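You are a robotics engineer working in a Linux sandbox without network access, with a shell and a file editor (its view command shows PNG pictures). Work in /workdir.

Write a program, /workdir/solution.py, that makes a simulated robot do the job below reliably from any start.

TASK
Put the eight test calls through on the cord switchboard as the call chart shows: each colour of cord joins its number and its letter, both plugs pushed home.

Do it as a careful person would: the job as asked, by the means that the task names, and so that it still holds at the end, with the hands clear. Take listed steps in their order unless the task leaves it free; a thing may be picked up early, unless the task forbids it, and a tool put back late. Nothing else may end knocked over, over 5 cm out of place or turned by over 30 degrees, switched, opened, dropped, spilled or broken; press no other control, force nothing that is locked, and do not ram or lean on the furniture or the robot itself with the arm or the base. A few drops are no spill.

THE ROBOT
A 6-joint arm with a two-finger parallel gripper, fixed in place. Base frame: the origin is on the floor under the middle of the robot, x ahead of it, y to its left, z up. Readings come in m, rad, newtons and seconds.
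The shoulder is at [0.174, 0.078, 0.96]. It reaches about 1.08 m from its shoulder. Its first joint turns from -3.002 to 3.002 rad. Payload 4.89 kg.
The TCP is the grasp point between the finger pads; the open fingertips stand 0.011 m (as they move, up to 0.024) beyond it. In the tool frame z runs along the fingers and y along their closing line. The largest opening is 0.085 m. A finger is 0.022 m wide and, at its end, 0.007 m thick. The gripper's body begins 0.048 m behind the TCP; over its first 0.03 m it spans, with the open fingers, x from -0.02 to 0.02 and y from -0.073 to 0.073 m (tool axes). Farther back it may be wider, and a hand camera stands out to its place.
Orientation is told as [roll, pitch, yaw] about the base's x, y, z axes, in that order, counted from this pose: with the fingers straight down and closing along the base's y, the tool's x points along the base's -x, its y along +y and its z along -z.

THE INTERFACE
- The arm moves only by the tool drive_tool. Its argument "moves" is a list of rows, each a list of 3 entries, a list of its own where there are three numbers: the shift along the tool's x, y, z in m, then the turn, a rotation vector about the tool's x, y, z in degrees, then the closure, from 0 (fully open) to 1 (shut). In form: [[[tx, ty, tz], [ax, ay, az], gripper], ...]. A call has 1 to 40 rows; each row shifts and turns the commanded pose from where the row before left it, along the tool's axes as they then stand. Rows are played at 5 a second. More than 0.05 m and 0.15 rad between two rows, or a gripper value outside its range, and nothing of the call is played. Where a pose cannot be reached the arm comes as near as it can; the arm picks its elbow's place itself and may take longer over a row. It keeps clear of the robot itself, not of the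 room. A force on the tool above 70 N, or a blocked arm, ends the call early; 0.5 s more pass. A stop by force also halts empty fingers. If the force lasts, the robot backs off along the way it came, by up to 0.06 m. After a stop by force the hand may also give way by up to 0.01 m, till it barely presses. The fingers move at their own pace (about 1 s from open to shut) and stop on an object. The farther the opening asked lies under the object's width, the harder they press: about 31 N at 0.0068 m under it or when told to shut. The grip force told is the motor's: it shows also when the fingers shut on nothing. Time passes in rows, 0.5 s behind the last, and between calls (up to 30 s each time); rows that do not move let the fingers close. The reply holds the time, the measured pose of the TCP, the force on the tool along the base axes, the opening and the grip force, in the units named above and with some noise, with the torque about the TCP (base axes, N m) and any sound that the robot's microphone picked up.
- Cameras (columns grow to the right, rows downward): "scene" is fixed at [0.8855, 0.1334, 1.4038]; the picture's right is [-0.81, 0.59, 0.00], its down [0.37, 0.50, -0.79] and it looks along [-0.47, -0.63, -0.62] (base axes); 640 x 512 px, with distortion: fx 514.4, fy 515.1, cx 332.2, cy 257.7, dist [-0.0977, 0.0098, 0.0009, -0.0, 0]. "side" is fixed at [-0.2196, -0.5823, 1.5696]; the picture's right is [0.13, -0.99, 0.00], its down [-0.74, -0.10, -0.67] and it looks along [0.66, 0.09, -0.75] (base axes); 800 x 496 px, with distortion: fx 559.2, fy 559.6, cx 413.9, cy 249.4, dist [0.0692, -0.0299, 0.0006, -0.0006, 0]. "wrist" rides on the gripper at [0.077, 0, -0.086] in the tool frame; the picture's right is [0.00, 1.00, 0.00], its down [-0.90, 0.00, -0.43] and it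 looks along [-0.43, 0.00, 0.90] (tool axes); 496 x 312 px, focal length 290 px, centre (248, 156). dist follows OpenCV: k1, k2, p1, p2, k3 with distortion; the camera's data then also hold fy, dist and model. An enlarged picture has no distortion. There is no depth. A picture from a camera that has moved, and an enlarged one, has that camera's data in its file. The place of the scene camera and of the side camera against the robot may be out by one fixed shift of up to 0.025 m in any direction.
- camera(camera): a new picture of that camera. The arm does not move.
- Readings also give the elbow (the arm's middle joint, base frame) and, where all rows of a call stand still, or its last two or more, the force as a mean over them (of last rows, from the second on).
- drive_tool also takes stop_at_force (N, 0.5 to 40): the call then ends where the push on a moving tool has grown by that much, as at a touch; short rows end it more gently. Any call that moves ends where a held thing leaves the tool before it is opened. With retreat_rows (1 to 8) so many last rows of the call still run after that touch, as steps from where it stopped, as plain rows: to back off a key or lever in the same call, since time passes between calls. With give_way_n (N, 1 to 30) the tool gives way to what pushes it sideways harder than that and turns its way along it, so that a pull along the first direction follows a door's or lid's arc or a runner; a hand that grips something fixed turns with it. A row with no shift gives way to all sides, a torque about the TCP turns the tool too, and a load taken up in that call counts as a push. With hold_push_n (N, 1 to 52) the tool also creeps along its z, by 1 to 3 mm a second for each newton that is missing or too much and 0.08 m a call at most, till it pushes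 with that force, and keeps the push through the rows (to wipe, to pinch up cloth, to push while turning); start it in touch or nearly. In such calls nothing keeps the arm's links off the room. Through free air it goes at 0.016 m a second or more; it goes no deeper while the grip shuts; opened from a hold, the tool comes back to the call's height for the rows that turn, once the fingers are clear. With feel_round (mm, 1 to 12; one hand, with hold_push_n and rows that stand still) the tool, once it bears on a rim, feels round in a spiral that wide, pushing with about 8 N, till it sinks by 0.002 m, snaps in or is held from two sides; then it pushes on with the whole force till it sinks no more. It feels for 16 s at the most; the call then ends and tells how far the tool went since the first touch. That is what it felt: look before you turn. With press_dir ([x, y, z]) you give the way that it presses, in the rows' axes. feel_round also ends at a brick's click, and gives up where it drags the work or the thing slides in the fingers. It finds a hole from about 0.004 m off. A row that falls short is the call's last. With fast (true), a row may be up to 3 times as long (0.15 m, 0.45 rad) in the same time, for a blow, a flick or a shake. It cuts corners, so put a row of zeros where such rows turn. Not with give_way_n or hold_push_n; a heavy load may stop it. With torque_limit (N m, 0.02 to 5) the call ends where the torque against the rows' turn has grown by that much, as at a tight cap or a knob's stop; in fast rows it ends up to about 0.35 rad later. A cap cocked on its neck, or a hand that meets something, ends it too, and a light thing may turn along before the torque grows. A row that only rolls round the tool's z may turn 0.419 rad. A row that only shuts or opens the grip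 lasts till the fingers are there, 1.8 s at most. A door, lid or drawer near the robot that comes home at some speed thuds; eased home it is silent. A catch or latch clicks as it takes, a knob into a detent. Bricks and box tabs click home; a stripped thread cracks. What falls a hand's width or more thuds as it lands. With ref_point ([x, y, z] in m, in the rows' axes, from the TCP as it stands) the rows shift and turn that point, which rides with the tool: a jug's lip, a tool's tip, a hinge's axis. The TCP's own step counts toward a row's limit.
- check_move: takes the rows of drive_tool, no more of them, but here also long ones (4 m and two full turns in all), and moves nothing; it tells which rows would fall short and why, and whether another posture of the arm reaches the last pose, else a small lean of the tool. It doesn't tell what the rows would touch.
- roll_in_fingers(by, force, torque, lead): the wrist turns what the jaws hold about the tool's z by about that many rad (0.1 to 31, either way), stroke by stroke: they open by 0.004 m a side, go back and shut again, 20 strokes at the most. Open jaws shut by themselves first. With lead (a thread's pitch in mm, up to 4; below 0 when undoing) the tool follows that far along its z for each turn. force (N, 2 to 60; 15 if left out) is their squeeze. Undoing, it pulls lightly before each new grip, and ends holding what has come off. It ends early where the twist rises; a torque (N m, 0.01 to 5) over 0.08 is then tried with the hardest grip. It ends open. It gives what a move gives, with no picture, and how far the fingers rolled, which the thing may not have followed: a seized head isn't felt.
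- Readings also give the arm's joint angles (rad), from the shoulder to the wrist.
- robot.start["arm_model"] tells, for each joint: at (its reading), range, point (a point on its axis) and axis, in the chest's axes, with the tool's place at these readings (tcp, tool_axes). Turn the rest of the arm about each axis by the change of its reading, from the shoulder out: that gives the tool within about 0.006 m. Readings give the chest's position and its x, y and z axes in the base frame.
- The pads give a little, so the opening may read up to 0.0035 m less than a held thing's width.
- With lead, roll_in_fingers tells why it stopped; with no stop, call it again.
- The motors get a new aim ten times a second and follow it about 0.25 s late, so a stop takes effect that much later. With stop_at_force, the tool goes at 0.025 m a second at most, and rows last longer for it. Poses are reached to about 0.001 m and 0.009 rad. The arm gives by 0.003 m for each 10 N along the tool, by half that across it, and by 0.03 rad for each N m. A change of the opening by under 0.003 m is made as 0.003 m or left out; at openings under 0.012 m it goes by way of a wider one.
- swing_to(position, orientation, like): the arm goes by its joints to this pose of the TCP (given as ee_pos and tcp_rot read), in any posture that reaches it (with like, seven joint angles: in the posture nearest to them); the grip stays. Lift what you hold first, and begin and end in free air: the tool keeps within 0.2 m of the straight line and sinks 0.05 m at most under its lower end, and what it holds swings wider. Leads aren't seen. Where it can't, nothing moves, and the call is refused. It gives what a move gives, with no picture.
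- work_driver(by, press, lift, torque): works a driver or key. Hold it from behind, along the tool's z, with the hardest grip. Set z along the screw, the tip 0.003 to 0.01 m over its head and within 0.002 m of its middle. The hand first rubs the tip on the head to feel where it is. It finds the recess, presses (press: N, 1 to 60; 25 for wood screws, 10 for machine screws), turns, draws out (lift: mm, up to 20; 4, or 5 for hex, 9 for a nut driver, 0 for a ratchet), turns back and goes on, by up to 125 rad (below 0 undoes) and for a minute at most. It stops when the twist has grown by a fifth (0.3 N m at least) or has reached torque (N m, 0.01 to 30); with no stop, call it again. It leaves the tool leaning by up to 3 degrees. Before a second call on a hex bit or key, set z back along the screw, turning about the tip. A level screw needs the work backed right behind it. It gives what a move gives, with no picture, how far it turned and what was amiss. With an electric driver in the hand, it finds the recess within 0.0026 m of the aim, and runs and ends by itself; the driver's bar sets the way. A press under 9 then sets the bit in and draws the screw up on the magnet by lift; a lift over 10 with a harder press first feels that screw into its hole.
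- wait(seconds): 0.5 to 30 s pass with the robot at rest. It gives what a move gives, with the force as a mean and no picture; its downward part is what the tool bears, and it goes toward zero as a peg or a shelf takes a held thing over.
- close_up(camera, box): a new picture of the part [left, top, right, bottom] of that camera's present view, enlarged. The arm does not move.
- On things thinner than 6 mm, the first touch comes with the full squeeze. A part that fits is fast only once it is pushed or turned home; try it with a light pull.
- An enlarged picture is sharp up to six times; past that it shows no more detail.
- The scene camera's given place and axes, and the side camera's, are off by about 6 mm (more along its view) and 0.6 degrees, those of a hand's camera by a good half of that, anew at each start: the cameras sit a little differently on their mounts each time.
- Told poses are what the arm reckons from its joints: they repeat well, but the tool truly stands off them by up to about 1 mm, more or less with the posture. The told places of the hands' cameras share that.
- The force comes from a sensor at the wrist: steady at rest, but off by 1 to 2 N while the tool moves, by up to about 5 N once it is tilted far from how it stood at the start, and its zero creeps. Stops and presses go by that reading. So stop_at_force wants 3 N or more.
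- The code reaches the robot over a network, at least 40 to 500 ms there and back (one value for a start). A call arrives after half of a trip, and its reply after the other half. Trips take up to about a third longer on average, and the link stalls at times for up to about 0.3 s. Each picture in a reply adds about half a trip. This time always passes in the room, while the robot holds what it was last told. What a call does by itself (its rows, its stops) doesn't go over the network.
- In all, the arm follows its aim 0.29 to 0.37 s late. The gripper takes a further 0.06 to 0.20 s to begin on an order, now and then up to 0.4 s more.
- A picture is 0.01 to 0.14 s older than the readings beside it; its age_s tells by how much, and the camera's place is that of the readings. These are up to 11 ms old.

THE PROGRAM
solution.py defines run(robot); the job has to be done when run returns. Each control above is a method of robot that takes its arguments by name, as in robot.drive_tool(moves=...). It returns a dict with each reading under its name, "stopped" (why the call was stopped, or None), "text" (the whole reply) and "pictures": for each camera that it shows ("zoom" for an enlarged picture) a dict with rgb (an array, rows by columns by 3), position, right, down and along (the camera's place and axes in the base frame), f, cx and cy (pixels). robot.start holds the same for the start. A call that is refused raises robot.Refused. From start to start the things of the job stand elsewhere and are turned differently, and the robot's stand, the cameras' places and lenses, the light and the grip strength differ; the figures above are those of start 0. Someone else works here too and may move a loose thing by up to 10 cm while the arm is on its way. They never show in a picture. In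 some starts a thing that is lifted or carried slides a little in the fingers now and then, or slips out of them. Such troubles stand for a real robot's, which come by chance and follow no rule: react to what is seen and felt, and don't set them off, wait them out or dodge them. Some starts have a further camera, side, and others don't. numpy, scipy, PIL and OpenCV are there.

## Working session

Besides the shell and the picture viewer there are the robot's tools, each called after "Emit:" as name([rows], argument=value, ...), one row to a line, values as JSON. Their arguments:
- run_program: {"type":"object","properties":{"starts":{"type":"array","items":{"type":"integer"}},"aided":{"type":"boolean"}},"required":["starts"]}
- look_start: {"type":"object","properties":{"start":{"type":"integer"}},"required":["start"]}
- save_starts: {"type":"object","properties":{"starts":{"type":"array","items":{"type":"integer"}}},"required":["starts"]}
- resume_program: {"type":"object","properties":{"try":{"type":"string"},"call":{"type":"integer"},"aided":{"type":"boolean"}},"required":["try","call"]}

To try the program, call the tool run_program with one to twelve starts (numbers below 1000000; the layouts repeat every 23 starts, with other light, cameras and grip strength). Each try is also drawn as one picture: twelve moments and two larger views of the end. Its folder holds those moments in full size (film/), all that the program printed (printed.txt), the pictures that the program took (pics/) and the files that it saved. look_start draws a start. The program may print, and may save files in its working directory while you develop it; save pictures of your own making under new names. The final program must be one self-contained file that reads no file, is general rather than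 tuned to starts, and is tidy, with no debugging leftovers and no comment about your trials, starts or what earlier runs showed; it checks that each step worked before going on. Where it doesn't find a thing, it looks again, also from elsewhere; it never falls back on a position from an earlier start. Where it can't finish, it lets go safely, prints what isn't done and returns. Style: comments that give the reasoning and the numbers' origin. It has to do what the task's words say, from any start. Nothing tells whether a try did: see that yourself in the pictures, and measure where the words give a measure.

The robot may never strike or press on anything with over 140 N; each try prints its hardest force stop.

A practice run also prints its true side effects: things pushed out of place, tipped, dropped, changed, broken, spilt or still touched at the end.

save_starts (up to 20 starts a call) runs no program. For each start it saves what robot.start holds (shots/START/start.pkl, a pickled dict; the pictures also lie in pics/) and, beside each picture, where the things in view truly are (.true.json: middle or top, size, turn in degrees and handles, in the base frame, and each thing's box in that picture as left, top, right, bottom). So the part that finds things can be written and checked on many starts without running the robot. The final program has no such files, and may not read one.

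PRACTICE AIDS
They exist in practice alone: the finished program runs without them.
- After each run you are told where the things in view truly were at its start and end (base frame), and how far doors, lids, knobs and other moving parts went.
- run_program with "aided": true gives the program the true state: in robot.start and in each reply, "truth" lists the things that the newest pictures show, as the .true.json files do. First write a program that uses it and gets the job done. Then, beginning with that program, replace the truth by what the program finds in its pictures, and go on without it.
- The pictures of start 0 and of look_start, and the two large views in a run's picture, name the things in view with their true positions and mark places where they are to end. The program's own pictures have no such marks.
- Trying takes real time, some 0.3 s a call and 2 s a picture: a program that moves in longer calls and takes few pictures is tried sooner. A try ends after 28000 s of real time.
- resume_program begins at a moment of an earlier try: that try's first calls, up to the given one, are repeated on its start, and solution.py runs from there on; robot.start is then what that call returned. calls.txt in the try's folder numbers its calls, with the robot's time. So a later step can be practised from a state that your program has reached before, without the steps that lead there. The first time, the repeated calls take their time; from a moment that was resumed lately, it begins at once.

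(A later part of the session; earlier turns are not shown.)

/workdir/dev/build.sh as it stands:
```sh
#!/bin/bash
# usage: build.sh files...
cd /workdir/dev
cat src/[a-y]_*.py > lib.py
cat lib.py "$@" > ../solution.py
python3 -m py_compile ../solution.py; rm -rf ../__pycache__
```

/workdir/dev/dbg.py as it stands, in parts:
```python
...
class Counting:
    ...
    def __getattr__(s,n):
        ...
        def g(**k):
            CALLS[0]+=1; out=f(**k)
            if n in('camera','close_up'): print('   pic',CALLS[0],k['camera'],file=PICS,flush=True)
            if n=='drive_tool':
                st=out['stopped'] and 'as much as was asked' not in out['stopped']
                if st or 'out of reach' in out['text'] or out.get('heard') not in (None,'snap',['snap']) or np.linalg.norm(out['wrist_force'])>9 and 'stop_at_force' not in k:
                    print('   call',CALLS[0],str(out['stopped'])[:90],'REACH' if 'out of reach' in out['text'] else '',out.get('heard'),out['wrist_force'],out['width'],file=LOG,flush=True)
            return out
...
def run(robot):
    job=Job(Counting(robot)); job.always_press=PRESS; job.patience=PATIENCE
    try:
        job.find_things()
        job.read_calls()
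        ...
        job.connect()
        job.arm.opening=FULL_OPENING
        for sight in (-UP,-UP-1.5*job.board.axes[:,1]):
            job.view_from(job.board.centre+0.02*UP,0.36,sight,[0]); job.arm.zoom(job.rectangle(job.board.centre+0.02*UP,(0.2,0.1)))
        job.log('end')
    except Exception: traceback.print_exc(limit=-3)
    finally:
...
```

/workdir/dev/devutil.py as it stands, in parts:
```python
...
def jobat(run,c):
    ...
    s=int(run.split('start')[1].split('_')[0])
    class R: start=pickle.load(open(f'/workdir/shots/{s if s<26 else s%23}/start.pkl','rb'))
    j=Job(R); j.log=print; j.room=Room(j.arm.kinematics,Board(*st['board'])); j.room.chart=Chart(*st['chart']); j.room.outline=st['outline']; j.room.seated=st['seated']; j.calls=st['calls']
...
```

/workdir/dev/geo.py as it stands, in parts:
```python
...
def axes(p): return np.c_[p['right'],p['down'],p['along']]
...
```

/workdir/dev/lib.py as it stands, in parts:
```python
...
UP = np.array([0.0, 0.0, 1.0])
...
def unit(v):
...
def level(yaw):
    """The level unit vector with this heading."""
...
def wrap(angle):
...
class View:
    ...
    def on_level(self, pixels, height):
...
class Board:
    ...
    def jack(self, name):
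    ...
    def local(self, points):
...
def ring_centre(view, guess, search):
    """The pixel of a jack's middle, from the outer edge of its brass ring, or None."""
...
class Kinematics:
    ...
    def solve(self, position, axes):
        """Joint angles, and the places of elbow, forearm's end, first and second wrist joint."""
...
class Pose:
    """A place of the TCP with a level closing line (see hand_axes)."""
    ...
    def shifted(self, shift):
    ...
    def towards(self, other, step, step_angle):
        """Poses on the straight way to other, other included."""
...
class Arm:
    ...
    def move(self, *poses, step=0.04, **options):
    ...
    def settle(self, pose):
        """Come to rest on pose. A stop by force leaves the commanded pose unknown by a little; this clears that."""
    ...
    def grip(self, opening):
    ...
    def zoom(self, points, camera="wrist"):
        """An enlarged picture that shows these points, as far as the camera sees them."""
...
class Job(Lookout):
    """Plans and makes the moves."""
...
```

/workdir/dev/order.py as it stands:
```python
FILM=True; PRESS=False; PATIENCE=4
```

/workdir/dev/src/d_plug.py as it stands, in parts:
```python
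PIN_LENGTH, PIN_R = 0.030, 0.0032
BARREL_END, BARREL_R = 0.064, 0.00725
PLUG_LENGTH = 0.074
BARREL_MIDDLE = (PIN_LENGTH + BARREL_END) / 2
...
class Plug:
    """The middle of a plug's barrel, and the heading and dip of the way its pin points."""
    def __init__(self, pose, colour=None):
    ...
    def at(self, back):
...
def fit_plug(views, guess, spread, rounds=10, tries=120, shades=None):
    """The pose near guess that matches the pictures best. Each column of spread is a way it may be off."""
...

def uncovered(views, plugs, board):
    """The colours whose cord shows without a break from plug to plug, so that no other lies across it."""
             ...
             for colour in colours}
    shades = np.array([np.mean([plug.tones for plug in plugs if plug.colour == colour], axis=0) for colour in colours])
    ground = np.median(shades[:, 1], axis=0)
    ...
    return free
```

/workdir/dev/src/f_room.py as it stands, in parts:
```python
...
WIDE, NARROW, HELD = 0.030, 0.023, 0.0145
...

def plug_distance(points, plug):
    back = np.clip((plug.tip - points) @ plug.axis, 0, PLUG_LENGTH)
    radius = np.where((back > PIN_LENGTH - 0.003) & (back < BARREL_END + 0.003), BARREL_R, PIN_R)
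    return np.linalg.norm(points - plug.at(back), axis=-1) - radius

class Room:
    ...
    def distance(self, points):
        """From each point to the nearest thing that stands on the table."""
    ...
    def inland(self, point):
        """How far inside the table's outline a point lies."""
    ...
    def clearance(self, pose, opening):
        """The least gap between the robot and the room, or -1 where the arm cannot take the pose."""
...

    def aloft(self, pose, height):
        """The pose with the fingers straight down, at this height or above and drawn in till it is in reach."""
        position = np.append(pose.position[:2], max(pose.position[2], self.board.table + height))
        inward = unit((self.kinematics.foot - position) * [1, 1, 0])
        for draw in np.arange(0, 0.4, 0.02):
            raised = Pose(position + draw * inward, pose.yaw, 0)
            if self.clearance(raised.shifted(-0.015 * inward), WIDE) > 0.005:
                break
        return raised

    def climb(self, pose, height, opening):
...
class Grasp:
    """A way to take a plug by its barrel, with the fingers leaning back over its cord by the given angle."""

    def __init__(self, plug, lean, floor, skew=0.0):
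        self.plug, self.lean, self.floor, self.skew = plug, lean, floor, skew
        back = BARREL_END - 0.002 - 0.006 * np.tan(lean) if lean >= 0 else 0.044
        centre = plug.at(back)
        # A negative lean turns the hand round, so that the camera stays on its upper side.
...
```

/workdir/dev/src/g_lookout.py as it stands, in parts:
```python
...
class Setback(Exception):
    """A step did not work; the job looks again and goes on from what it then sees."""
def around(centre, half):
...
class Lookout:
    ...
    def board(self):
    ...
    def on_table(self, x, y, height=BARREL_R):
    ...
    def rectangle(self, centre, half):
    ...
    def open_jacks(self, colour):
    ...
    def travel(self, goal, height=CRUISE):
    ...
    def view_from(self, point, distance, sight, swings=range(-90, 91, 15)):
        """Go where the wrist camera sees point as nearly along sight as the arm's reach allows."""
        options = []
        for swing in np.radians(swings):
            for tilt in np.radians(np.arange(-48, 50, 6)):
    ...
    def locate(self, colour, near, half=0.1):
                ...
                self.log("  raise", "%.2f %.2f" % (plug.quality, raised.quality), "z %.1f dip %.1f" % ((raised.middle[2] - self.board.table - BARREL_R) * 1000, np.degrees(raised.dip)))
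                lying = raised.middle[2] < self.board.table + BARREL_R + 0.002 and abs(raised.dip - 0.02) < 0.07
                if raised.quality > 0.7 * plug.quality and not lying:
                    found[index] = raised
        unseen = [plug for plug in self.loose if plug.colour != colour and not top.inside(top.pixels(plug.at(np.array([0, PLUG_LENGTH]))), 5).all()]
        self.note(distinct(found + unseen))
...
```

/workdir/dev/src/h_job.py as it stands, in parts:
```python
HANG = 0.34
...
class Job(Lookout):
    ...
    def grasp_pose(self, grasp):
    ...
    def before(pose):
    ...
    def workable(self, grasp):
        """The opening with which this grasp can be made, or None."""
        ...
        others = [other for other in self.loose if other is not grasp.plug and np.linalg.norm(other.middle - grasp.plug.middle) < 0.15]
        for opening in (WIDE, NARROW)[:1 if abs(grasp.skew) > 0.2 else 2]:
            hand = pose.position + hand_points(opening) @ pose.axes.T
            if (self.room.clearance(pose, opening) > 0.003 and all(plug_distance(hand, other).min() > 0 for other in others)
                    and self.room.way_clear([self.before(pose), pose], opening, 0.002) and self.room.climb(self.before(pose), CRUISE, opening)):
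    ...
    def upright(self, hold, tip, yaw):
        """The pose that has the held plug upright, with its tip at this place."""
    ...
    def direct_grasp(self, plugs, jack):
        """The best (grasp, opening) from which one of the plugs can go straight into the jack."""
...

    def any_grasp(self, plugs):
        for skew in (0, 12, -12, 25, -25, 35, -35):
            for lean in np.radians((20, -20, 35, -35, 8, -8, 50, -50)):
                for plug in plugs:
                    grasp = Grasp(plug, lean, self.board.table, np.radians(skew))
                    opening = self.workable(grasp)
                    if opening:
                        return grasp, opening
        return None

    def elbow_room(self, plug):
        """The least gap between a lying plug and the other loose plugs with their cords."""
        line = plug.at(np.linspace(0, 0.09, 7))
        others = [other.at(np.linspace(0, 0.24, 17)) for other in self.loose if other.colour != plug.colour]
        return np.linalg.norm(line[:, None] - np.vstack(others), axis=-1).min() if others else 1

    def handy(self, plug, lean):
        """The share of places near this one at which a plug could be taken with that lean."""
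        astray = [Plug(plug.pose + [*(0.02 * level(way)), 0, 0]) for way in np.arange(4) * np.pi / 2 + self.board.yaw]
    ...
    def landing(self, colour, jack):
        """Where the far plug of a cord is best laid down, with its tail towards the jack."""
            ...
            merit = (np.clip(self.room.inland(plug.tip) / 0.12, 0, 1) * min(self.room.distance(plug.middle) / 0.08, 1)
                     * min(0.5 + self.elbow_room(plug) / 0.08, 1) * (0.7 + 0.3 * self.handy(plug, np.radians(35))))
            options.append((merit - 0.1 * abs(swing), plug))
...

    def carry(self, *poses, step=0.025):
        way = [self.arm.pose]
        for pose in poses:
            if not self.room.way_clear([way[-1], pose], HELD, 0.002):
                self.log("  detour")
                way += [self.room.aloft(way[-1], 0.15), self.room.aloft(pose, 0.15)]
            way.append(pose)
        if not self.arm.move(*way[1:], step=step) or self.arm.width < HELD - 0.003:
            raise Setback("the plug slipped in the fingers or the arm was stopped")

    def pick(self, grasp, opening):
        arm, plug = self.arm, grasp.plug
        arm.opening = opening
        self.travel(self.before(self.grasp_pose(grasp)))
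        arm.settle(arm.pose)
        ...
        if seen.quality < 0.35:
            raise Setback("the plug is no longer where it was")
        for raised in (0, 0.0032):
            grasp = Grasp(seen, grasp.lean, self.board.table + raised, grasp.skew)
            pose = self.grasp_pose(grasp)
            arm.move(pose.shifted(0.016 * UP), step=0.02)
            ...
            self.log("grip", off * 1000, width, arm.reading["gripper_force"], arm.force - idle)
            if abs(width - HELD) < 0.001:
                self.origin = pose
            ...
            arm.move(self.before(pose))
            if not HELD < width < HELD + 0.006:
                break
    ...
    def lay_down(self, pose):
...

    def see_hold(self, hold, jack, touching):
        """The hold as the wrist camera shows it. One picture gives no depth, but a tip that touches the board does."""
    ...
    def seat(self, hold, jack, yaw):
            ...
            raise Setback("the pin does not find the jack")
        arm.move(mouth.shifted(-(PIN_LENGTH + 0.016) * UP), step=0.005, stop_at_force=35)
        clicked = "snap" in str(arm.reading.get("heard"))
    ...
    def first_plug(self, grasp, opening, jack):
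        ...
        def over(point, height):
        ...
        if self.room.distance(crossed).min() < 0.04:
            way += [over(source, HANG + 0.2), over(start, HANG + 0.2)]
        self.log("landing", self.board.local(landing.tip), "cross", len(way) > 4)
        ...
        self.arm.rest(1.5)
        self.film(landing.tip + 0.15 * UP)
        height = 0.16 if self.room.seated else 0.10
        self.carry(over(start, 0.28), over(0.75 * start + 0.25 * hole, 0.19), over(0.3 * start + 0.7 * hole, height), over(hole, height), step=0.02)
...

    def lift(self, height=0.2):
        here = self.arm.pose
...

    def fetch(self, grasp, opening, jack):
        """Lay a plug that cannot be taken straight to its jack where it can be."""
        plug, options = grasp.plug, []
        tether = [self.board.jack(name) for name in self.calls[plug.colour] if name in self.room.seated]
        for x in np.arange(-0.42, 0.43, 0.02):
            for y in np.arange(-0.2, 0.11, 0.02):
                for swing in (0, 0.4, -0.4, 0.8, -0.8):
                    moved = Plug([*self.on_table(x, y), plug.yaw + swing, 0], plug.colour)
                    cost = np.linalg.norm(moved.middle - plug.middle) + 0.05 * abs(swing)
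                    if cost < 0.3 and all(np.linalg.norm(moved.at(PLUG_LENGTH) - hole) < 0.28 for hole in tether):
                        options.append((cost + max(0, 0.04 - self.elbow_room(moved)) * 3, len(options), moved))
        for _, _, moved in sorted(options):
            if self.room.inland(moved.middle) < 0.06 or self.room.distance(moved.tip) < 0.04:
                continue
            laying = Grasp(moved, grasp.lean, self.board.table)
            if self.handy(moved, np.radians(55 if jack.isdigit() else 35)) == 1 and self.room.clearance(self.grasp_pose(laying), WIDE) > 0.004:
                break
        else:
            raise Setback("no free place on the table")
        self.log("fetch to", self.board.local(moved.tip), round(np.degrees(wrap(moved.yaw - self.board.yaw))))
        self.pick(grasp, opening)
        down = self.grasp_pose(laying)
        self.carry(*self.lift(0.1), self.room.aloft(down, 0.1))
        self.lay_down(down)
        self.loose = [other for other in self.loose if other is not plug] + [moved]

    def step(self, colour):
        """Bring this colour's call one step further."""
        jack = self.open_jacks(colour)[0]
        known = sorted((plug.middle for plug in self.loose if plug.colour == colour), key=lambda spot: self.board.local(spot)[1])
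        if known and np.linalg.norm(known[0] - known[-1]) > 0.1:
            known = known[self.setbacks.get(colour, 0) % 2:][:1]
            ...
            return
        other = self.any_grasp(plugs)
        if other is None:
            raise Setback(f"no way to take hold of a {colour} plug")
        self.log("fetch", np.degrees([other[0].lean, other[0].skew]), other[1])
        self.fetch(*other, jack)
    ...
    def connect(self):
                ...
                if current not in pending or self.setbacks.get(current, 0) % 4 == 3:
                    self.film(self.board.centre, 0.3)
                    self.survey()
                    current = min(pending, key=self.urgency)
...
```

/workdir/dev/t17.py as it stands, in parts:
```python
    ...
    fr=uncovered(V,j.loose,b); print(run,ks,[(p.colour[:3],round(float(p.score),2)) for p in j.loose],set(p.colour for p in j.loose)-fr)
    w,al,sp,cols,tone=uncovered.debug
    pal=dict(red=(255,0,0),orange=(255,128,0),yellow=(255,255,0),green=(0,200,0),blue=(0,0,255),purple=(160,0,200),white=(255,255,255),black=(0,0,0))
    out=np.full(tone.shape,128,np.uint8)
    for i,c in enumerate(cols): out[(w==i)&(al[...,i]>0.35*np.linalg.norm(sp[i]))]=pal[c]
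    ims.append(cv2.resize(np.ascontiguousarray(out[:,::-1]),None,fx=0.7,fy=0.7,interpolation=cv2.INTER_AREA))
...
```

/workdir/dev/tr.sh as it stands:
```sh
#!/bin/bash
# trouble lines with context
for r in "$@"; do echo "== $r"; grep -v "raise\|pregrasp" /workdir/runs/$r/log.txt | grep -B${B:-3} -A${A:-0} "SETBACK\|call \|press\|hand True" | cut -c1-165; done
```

View /workdir/dev/m0.png

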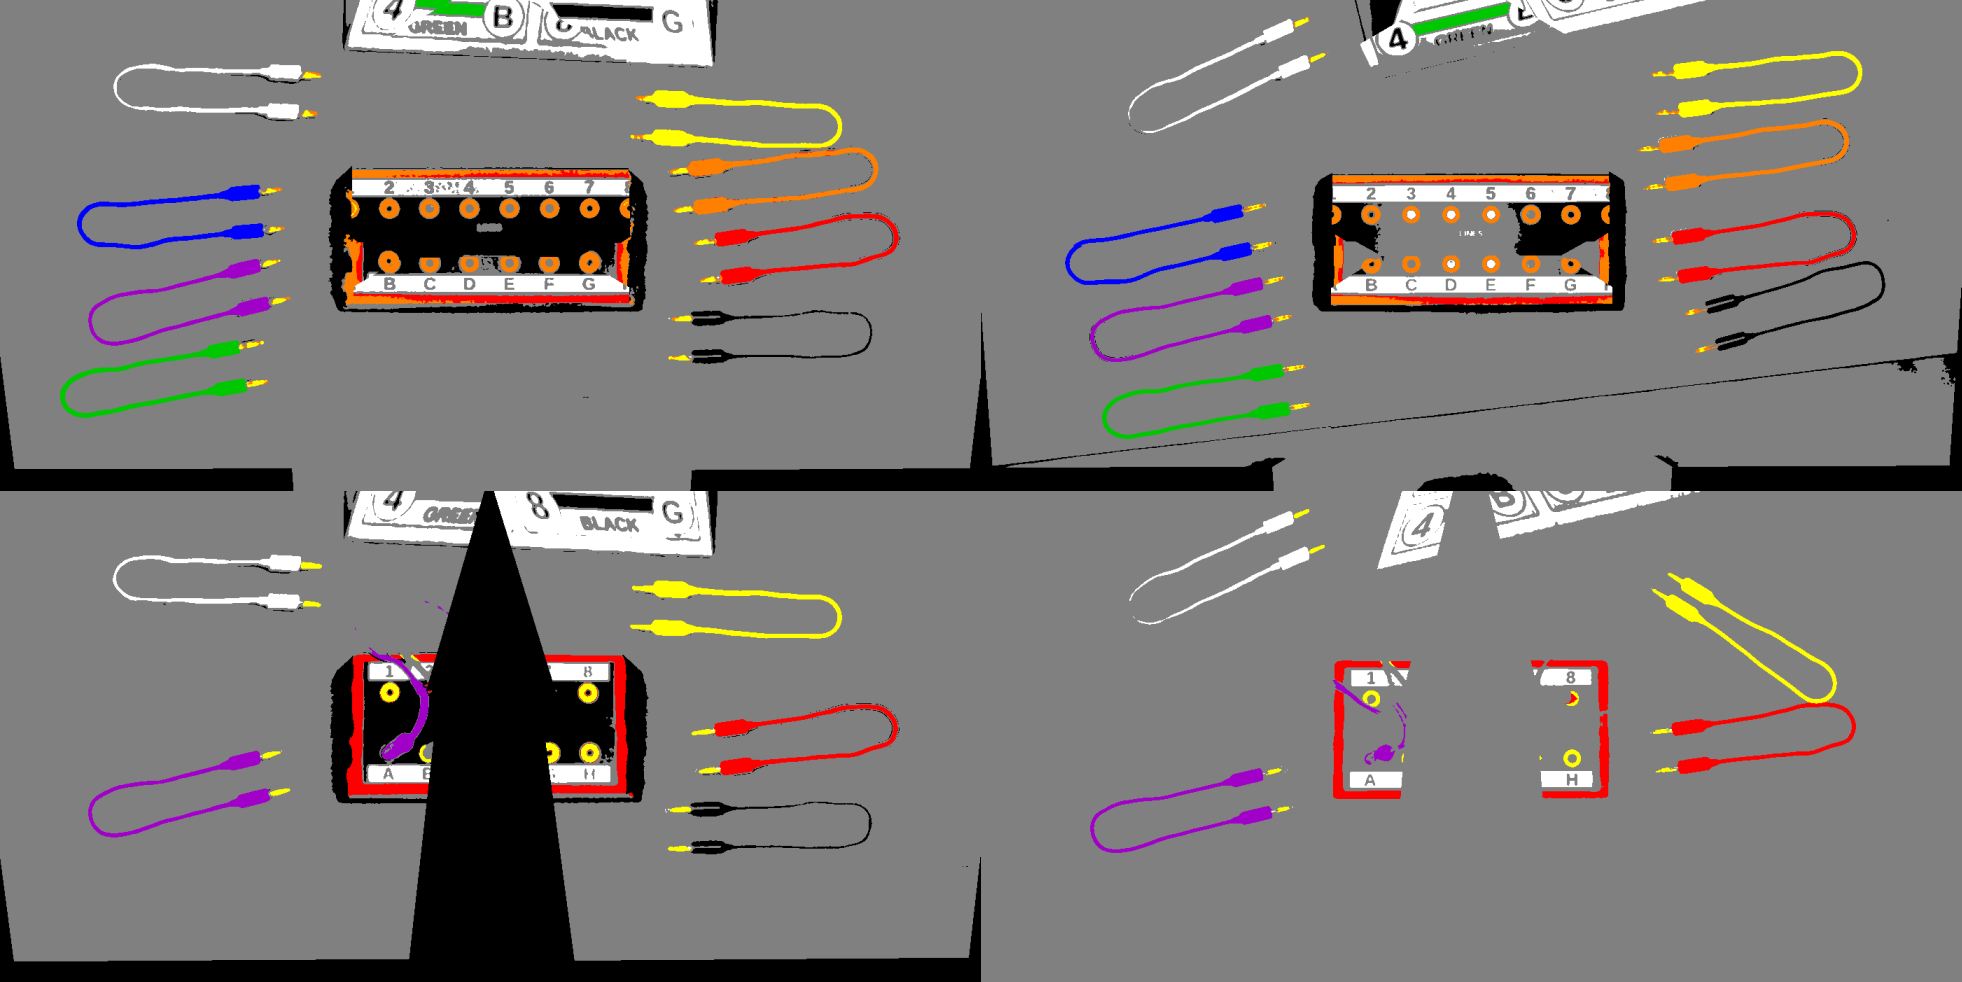

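```bash
cd /workdir/dev; python3 - <<'E'
p='src/d_plug.py'; s=open(p).read()
a=s.index("    shades = np.array([np.mean([plug.tones"); 
s=s[:a]+'''    spans = np.array([np.mean([np.subtract(*plug.tones) for plug in plugs if plug.colour == colour], axis=0) for colour in colours])
    ground = cv2.resize(cv2.medianBlur(tone[::12, ::12], 5), tone.shape[1::-1])
    along = (tone - ground) @ unit(spans).T
    winner = along.argmax(-1)
    winner[(along.max(-1) < 0.35 * np.linalg.norm(spans, axis=1)[winner]) | (nearest == 1)] = -1
    free = set()
    for index, colour in enumerate(colours):
        # Gaps that shade or glare leave in a cord are bridged, but not where another cord fills them.
        own, other = np.uint8(winner == index), np.uint8((winner >= 0) & (winner != index))
        _, parts = cv2.connectedComponents(own | cv2.dilate(own, np.ones((9, 9))) & ~cv2.dilate(other, np.ones((3, 3))))
        ends = [set(parts[max(row - 8, 0):row + 9, max(column - 8, 0):column + 9].ravel()) - {0} for row, column in cells[colour]]
        if len(ends) == 2 and ends[0] & ends[1]:
            free.add(colour)
    uncovered.debug = (winner, colours)
    return free
'''
s=s.replace('''def uncovered(''','''def rested(plug, table):
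    """The plug with no more dip than its height leaves room for. Shadows bias the dip; the height is good to 1 mm."""
    rise = plug.middle[2] - table - BARREL_R
    rise *= rise > 0.0012
    on_barrel = rise / (BARREL_END - BARREL_MIDDLE)
    on_tip = (rise + BARREL_R - PIN_R) / (BARREL_MIDDLE - PIN_R)
    result = Plug([*plug.middle[:2], table + BARREL_R + rise, plug.yaw,
                   np.arcsin(np.clip(np.sin(plug.dip - 0.02), -on_barrel, min(on_barrel, on_tip)))], plug.colour)
    result.score, result.tones = plug.score, plug.tones
    return result


def uncovered(''')
open(p,'w').write(s)

p='src/g_lookout.py'; s=open(p).read()
s=s.replace("""                lying = raised.middle[2] < self.board.table + BARREL_R + 0.002 and abs(raised.dip - 0.02) < 0.07
                if raised.quality > 0.7 * plug.quality and not lying:
                    found[index] = raised
""","""                if raised.quality > 0.7 * plug.quality:
                    found[index] = rested(raised, self.board.table)
""")
open(p,'w').write(s)

p='src/f_room.py'; s=open(p).read()
s=s.replace('''    def aloft(self, pose, height):
        """The pose with the fingers straight down, at this height or above and drawn in till it is in reach."""
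        position = np.append(pose.position[:2], max(pose.position[2], self.board.table + height))
        inward = unit((self.kinematics.foot - position) * [1, 1, 0])
        for draw in np.arange(0, 0.4, 0.02):
            raised = Pose(position + draw * inward, pose.yaw, 0)
            if self.clearance(raised.shifted(-0.015 * inward), WIDE) > 0.005:
                break
        return raised
''','''    def in_reach(self, pose):
        """The pose, drawn in towards the robot till the elbow is bent."""
        inward = unit((self.kinematics.foot - pose.position) * [1, 1, 0])
        for draw in np.arange(0, 0.5, 0.005):
            solution = self.kinematics.solve(pose.position + draw * inward, pose.axes)
            if solution and solution[0][2] > 0.4:
                return pose.shifted(draw * inward)
        return pose

    def aloft(self, pose, height):
        """The pose with the fingers straight down, at this height or above and drawn in till it is in reach and clear."""
        position = np.append(pose.position[:2], max(pose.position[2], self.board.table + height))
        inward = unit((self.kinematics.foot - position) * [1, 1, 0])
        for draw in np.arange(0, 0.4, 0.02):
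            raised = Pose(position + draw * inward, pose.yaw, 0)
            if self.clearance(raised.shifted(-0.015 * inward), WIDE) > 0.005:
                break
        return raised
''')
s=s.replace('''def plug_distance(points, plug):
''','''def plug_distance(points, plug):
    """From each point to a plug. Nothing gets under a plug from above, so points count as no lower than it."""
    points = np.maximum(points, [-np.inf, -np.inf, plug.middle[2]])
''')
s=s.replace('''    def __init__(self, plug, lean, floor, skew=0.0):
        self.plug, self.lean, self.floor, self.skew = plug, lean, floor, skew
        back = BARREL_END - 0.002 - 0.006 * np.tan(lean) if lean >= 0 else 0.044
''','''    def __init__(self, plug, lean, floor, skew=0.0, by_sleeve=False):
        self.plug, self.lean, self.skew, self.by_sleeve = plug, lean, skew, by_sleeve
        if by_sleeve:
            back = BARREL_END + 0.004 + (0.022 * np.cos(lean) if lean >= 0 else 0.006 * np.tan(-lean))
        else:
            back = BARREL_END - 0.002 - 0.006 * np.tan(lean) if lean >= 0 else 0.044
        self.openings = (0.014, 0.009) if by_sleeve else (WIDE, NARROW) if abs(skew) < 0.2 else (WIDE,)
        self.widths = (0.002, 0.009) if by_sleeve else (HELD - 0.001, HELD + 0.001)
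''')
open(p,'w').write(s)

p='src/h_job.py'; s=open(p).read()
s=s.replace("""        for opening in (WIDE, NARROW)[:1 if abs(grasp.skew) > 0.2 else 2]:
""","""        for opening in grasp.openings:
""")
s=s.replace("all(plug_distance(hand, other).min() > 0 for","all(plug_distance(hand, other).min() > 0.001 for")
a=s.index("    def any_grasp"); b=s.index("    def handy")
s=s[:a]+'''    def any_grasp(self, plugs):
        for by_sleeve, skews in ((False, (0, 12, -12, 25, -25)), (True, (0, 12, -12)), (False, (35, -35))):
            for skew in np.radians(skews):
                for lean in np.radians((20, -20, 35, -35, 8, -8, 50, -50)):
                    for plug in plugs:
                        grasp = Grasp(plug, lean, self.board.table, skew, by_sleeve)
                        opening = self.workable(grasp)
                        if opening:
                            return grasp, opening
        return None

    @staticmethod
    def elbow_room(plug, others):
        """The least gap between a lying plug and other loose plugs with their cords."""
        line = plug.at(np.linspace(0, 0.09, 7))
        return min([np.linalg.norm(line[:, None] - other.at(np.linspace(0, 0.24, 17)), axis=-1).min() for other in others], default=1)

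'''+s[b:]
s=s.replace("""        options = []
        end = self.board.yaw""","""        options, others = [], [plug for plug in self.loose if plug.colour != colour]
        end = self.board.yaw""")
s=s.replace("self.elbow_room(plug) / 0.08","self.elbow_room(plug, others) / 0.08")
a=s.index("    def carry"); b=s.index("    def pick")
s=s[:a]+'''    def carry(self, *poses, step=0.025):
        width, way = self.arm.width, [self.arm.pose]
        for pose in poses:
            way += way[-1].towards(pose, step, 0.12)
        if not self.arm.move(*[self.room.in_reach(pose) if pose.position[2] > self.board.table + 0.18 else pose for pose in way[1:]]):
            raise Setback("the plug left the fingers or the arm was stopped")
        if self.arm.width < width - 0.002:
            raise Setback("the plug slid in the fingers")

'''+s[b:]
s=s.replace("grasp = Grasp(seen, grasp.lean, self.board.table + raised, grasp.skew)","grasp = Grasp(seen, grasp.lean, self.board.table + raised, grasp.skew, grasp.by_sleeve)")
s=s.replace("if abs(width - HELD) < 0.001:","if grasp.widths[0] < width < grasp.widths[1]:")
s=s.replace("if not HELD < width < HELD + 0.006:","if not 0 < width - grasp.widths[1] < 0.005:")
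s=s.replace("""        arm.opening = opening
        self.travel(self.before(self.grasp_pose(grasp)))""","""        arm.opening = max(opening, NARROW)
        self.travel(self.before(self.grasp_pose(grasp)))""")
s=s.replace("""            raise Setback("the plug is no longer where it was")
""","""            raise Setback("the plug is no longer where it was")
        if opening < NARROW:
            arm.grip(opening)
""")
a=s.index("    def see_hold"); b=s.index("        arm.move(mouth.shifted(-(PIN_LENGTH + 0.016)")
s=s[:a]+'''    def see_hold(self, hold, jack):
        arm = self.arm
        pose = Pose(arm.position, arm.pose.yaw, arm.pose.tilt)
        guess = hold.plug(pose)
        view = arm.zoom(np.vstack([guess.at(np.array([-0.015, 0.075])), around(self.board.jack(jack), 0.012)]))
        ahead, aside = level(pose.yaw), level(pose.yaw + np.pi / 2)
        spread = np.array([[*(0.004 * UP), 0, 0], [*(0.0005 * aside), 0, 0]])
        seen = fit_plug([view], guess, spread.T)
        ring = ring_centre(view, self.board.jack(jack), 0.003)
        shift = seen.tip - hold.plug(pose).tip
        self.log("hand", self.board.axes.T @ shift * 1000, "q %.2f" % seen.quality, "ring",
                 None if ring is None else self.board.axes.T @ (view.on_level(ring, self.board.top)[0] - self.board.jack(jack)) * 1000)

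    def enter(self, hold, jack, yaw):
        """Get the pin into the jack; return the pose at which its tip is level with the board."""
        arm = self.arm
        arm.settle(self.upright(hold, self.board.jack(jack) + 0.015 * UP, yaw))
        self.see_hold(hold, jack)
        for shift in (0, 0.0035, -0.0035, 0.007, -0.007):
            mouth = self.upright(hold, self.board.jack(jack) + shift * level(yaw), yaw)
            if shift:
                arm.move(arm.pose.shifted(0.008 * UP), step=0.01)
                arm.settle(mouth.shifted(0.008 * UP))
            if arm.width < HELD - 0.003:
                break
            idle = arm.force
            went = arm.move(mouth.shifted(-0.011 * UP), step=0.005, stop_at_force=10)
            sunk = mouth.position[2] - arm.position[2]
            self.log("enter" if not shift else "TAP %.1f" % (shift * 1000), round(sunk * 1000, 1), self.board.axes.T @ (arm.force - idle), went)
            if sunk > 0.007:
                return mouth
        arm.move(arm.pose.shifted(0.06 * UP))
        raise Setback("the pin does not find the jack")

    def seat(self, hold, jack, yaw):
        arm = self.arm
        mouth = self.enter(hold, jack, yaw)
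        idle = arm.force
'''+s[b:]
s=s.replace("way += [over(source, HANG + 0.2), over(start, HANG + 0.2)]","way += [over(source, HANG + 0.17), over(start, HANG + 0.17)]")
s=s.replace("def lift(self, height=0.2):","def lift(self, height=0.22):")
s=s.replace("        self.film(landing.tip + 0.15 * UP)\n","")
a=s.index("    def fetch"); b=s.index("    def step")
s=s[:a]+'''    def fetch(self, grasp, opening, jack):
        """Lay a plug that cannot be taken straight to its jack where it can be."""
        plug, options = grasp.plug, []
        others = [other for other in self.loose if other is not plug]
        tether = [self.board.jack(name) for name in self.calls[plug.colour] if name in self.room.seated]
        for x in np.arange(-0.42, 0.43, 0.02):
            for y in np.arange(-0.2, 0.11, 0.02):
                for swing in (0, 0.35, -0.35, 0.7, -0.7):
                    moved = Plug([*self.on_table(x, y), plug.yaw + swing, 0], plug.colour)
                    cost = np.linalg.norm(moved.middle - plug.middle) + 0.07 * abs(swing)
                    if cost < 0.3 and all(np.linalg.norm(moved.at(PLUG_LENGTH) - hole) < 0.28 for hole in tether):
                        options.append((cost + max(0, 0.045 - self.elbow_room(moved, others)) * 5, len(options), moved))
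        lean = np.radians(55 if jack.isdigit() else 35)
        for _, _, moved in sorted(options):
            if self.room.inland(moved.middle) < 0.06 or self.room.distance(moved.tip) < 0.04:
                continue
            # The cord is springy and turns the plug part of the way back.
            sprung = Plug([*moved.middle, (moved.yaw + plug.yaw) / 2, 0])
            down = self.grasp_pose(Grasp(moved, grasp.lean, self.board.table, 0, grasp.by_sleeve))
            if self.handy(moved, lean) == 1 and self.handy(sprung, lean) > 0.7 and self.room.clearance(down, WIDE) > 0.004:
                break
        else:
            raise Setback("no free place on the table")
        self.log("fetch to", self.board.local(moved.tip), round(np.degrees(wrap(moved.yaw - self.board.yaw))))
        self.pick(grasp, opening)
        height = 0.13 if self.room.distance(np.linspace(plug.middle, moved.middle, 10)).min() < 0.04 else 0.06
        self.carry(*self.lift(height), self.room.aloft(down, height))
        self.lay_down(down)
        self.loose = others + [moved]

'''+s[b:]
s=s.replace("other = self.any_grasp(plugs)","other = self.any_grasp(plugs[::-1])")
s=s.replace('''np.degrees([other[0].lean, other[0].skew]), other[1])''','''np.degrees([other[0].lean, other[0].skew]), other[1], "SLEEVE" * other[0].by_sleeve)''')
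s=s.replace("                    self.film(self.board.centre, 0.3)\n","")
open(p,'w').write(s)

s=open('dbg.py').read()
s=s.replace("np.linalg.norm(out['wrist_force'])>9","np.linalg.norm(out['wrist_force'])>13")
a=s.index("        for sight in (-UP,"); b=s.index("        job.log('end')")
s=s[:a]+'''        for side in (-1,1):
            c=job.board.centre+side*0.08*job.board.axes[:,0]+0.01*UP
            for sw in (-0.35,0.35):
                job.view_from(c,0.3,-UP-job.board.axes[:,1]+sw*job.board.axes[:,0],[0]); job.arm.zoom(job.rectangle(c,(0.08,0.06)))
'''+s[b:]
open('dbg.py','w').write(s)
s=open('t17.py').read()
s=s.replace("w,al,sp,cols,tone=uncovered.debug","w,cols=uncovered.debug").replace("np.full(tone.shape,","np.full((*w.shape,3),").replace("out[(w==i)&(al[...,i]>0.35*np.linalg.norm(sp[i]))]","out[w==i]")
open('t17.py','w').write(s)
E
./build.sh order.py dbg.py;  python3 t17.py 013_start18:38 013_start9:38 013_start18:304 013_start9:310 | sed 's/\[.*\]//'; cat > t18.py <<'E'
from devutil import *
import time
for run,c in (('013_start1',283),('013_start9',287),('013_start1',266),('013_start9',270)):
    j=jobat(run,c); col='white' if '1' in run[-1] else 'yellow'
    P=sorted([p for p in j.loose if p.colour==col],key=lambda p:j.board.local(p.middle)[1])
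    t=time.time(); d=j.direct_grasp(P,j.open_jacks(col)[0]); t1=time.time(); g=j.any_grasp(P[::-1])
    print(run,c,[j.board.local(p.tip) for p in P],d,g and (np.degrees([g[0].lean,g[0].skew]),g[0].by_sleeve,g[1]),t1-t,time.time()-t1)
    j.pick=lambda *a:1/0
    t=time.time()
    try: j.fetch(*g,j.open_jacks(col)[0])
    except ZeroDivisionError: print(time.time()-t)
E
python3 t18.py
```

```text
013_start18  set()
013_start9  set()
013_start18  set()
013_start9  set()
013_start1 283 [array([ 0.1988, -0.1667, -0.0527]), array([ 0.189 , -0.1564, -0.0527])] None (array([20.,  0.]), True, 0.009) 0.02520465850830078 0.04969048500061035
fetch to [ 0.1786 -0.1223 -0.0527] -152
0.2557201385498047
013_start9 287 [array([-0.2191, -0.188 , -0.0527]), array([-0.2024, -0.1692, -0.0527])] None (array([20.,  0.]), True, 0.014) 0.02265167236328125 0.05100440979003906
fetch to [-0.2002 -0.145  -0.0527] -32
0.25016355514526367
013_start1 266 [array([ 0.2003, -0.2153, -0.0566]), array([ 0.2133, -0.1731, -0.0527])] None (array([-20.,   0.]), False, 0.03) 0.005553007125854492 0.008770465850830078
fetch to [ 0.1566 -0.138  -0.0527] -157
0.4096510410308838
013_start9 270 [array([-0.204 , -0.1923, -0.0527]), array([-0.2096, -0.1487, -0.0527])] None (array([-20.,   0.]), False, 0.03) 0.005241870880126953 0.008465290069580078
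fetch to [-0.1805 -0.1455 -0.0527] -33
0.3104226589202881
```

```bash
cd /workdir/dev; python3 - <<'E'
s=open('dbg.py').read()
s=s.replace("    job=Job(Counting(robot));","    pickle.dump({k:v for k,v in robot.start.items() if k!='truth'},open('start.pkl','wb'))\n    job=Job(Counting(robot));")
open('dbg.py','w').write(s)
s=open('devutil.py').read()
s=s.replace("""open(f'/workdir/shots/{s if s<26 else s%23}/start.pkl','rb')""","""open(f'/workdir/runs/{run}/start.pkl' if run>'014' else f'/workdir/shots/{s}/start.pkl','rb')""")
open('devutil.py','w').write(s)
E
sed -i 's/SETBACK\\|call \\|press\\|hand True/SETBACK\\|call \\|TAP/' tr.sh; echo "FILM=True; PRESS=False; PATIENCE=6" > order.py; ./build.sh order.py dbg.py
```

```text
(no output)
```

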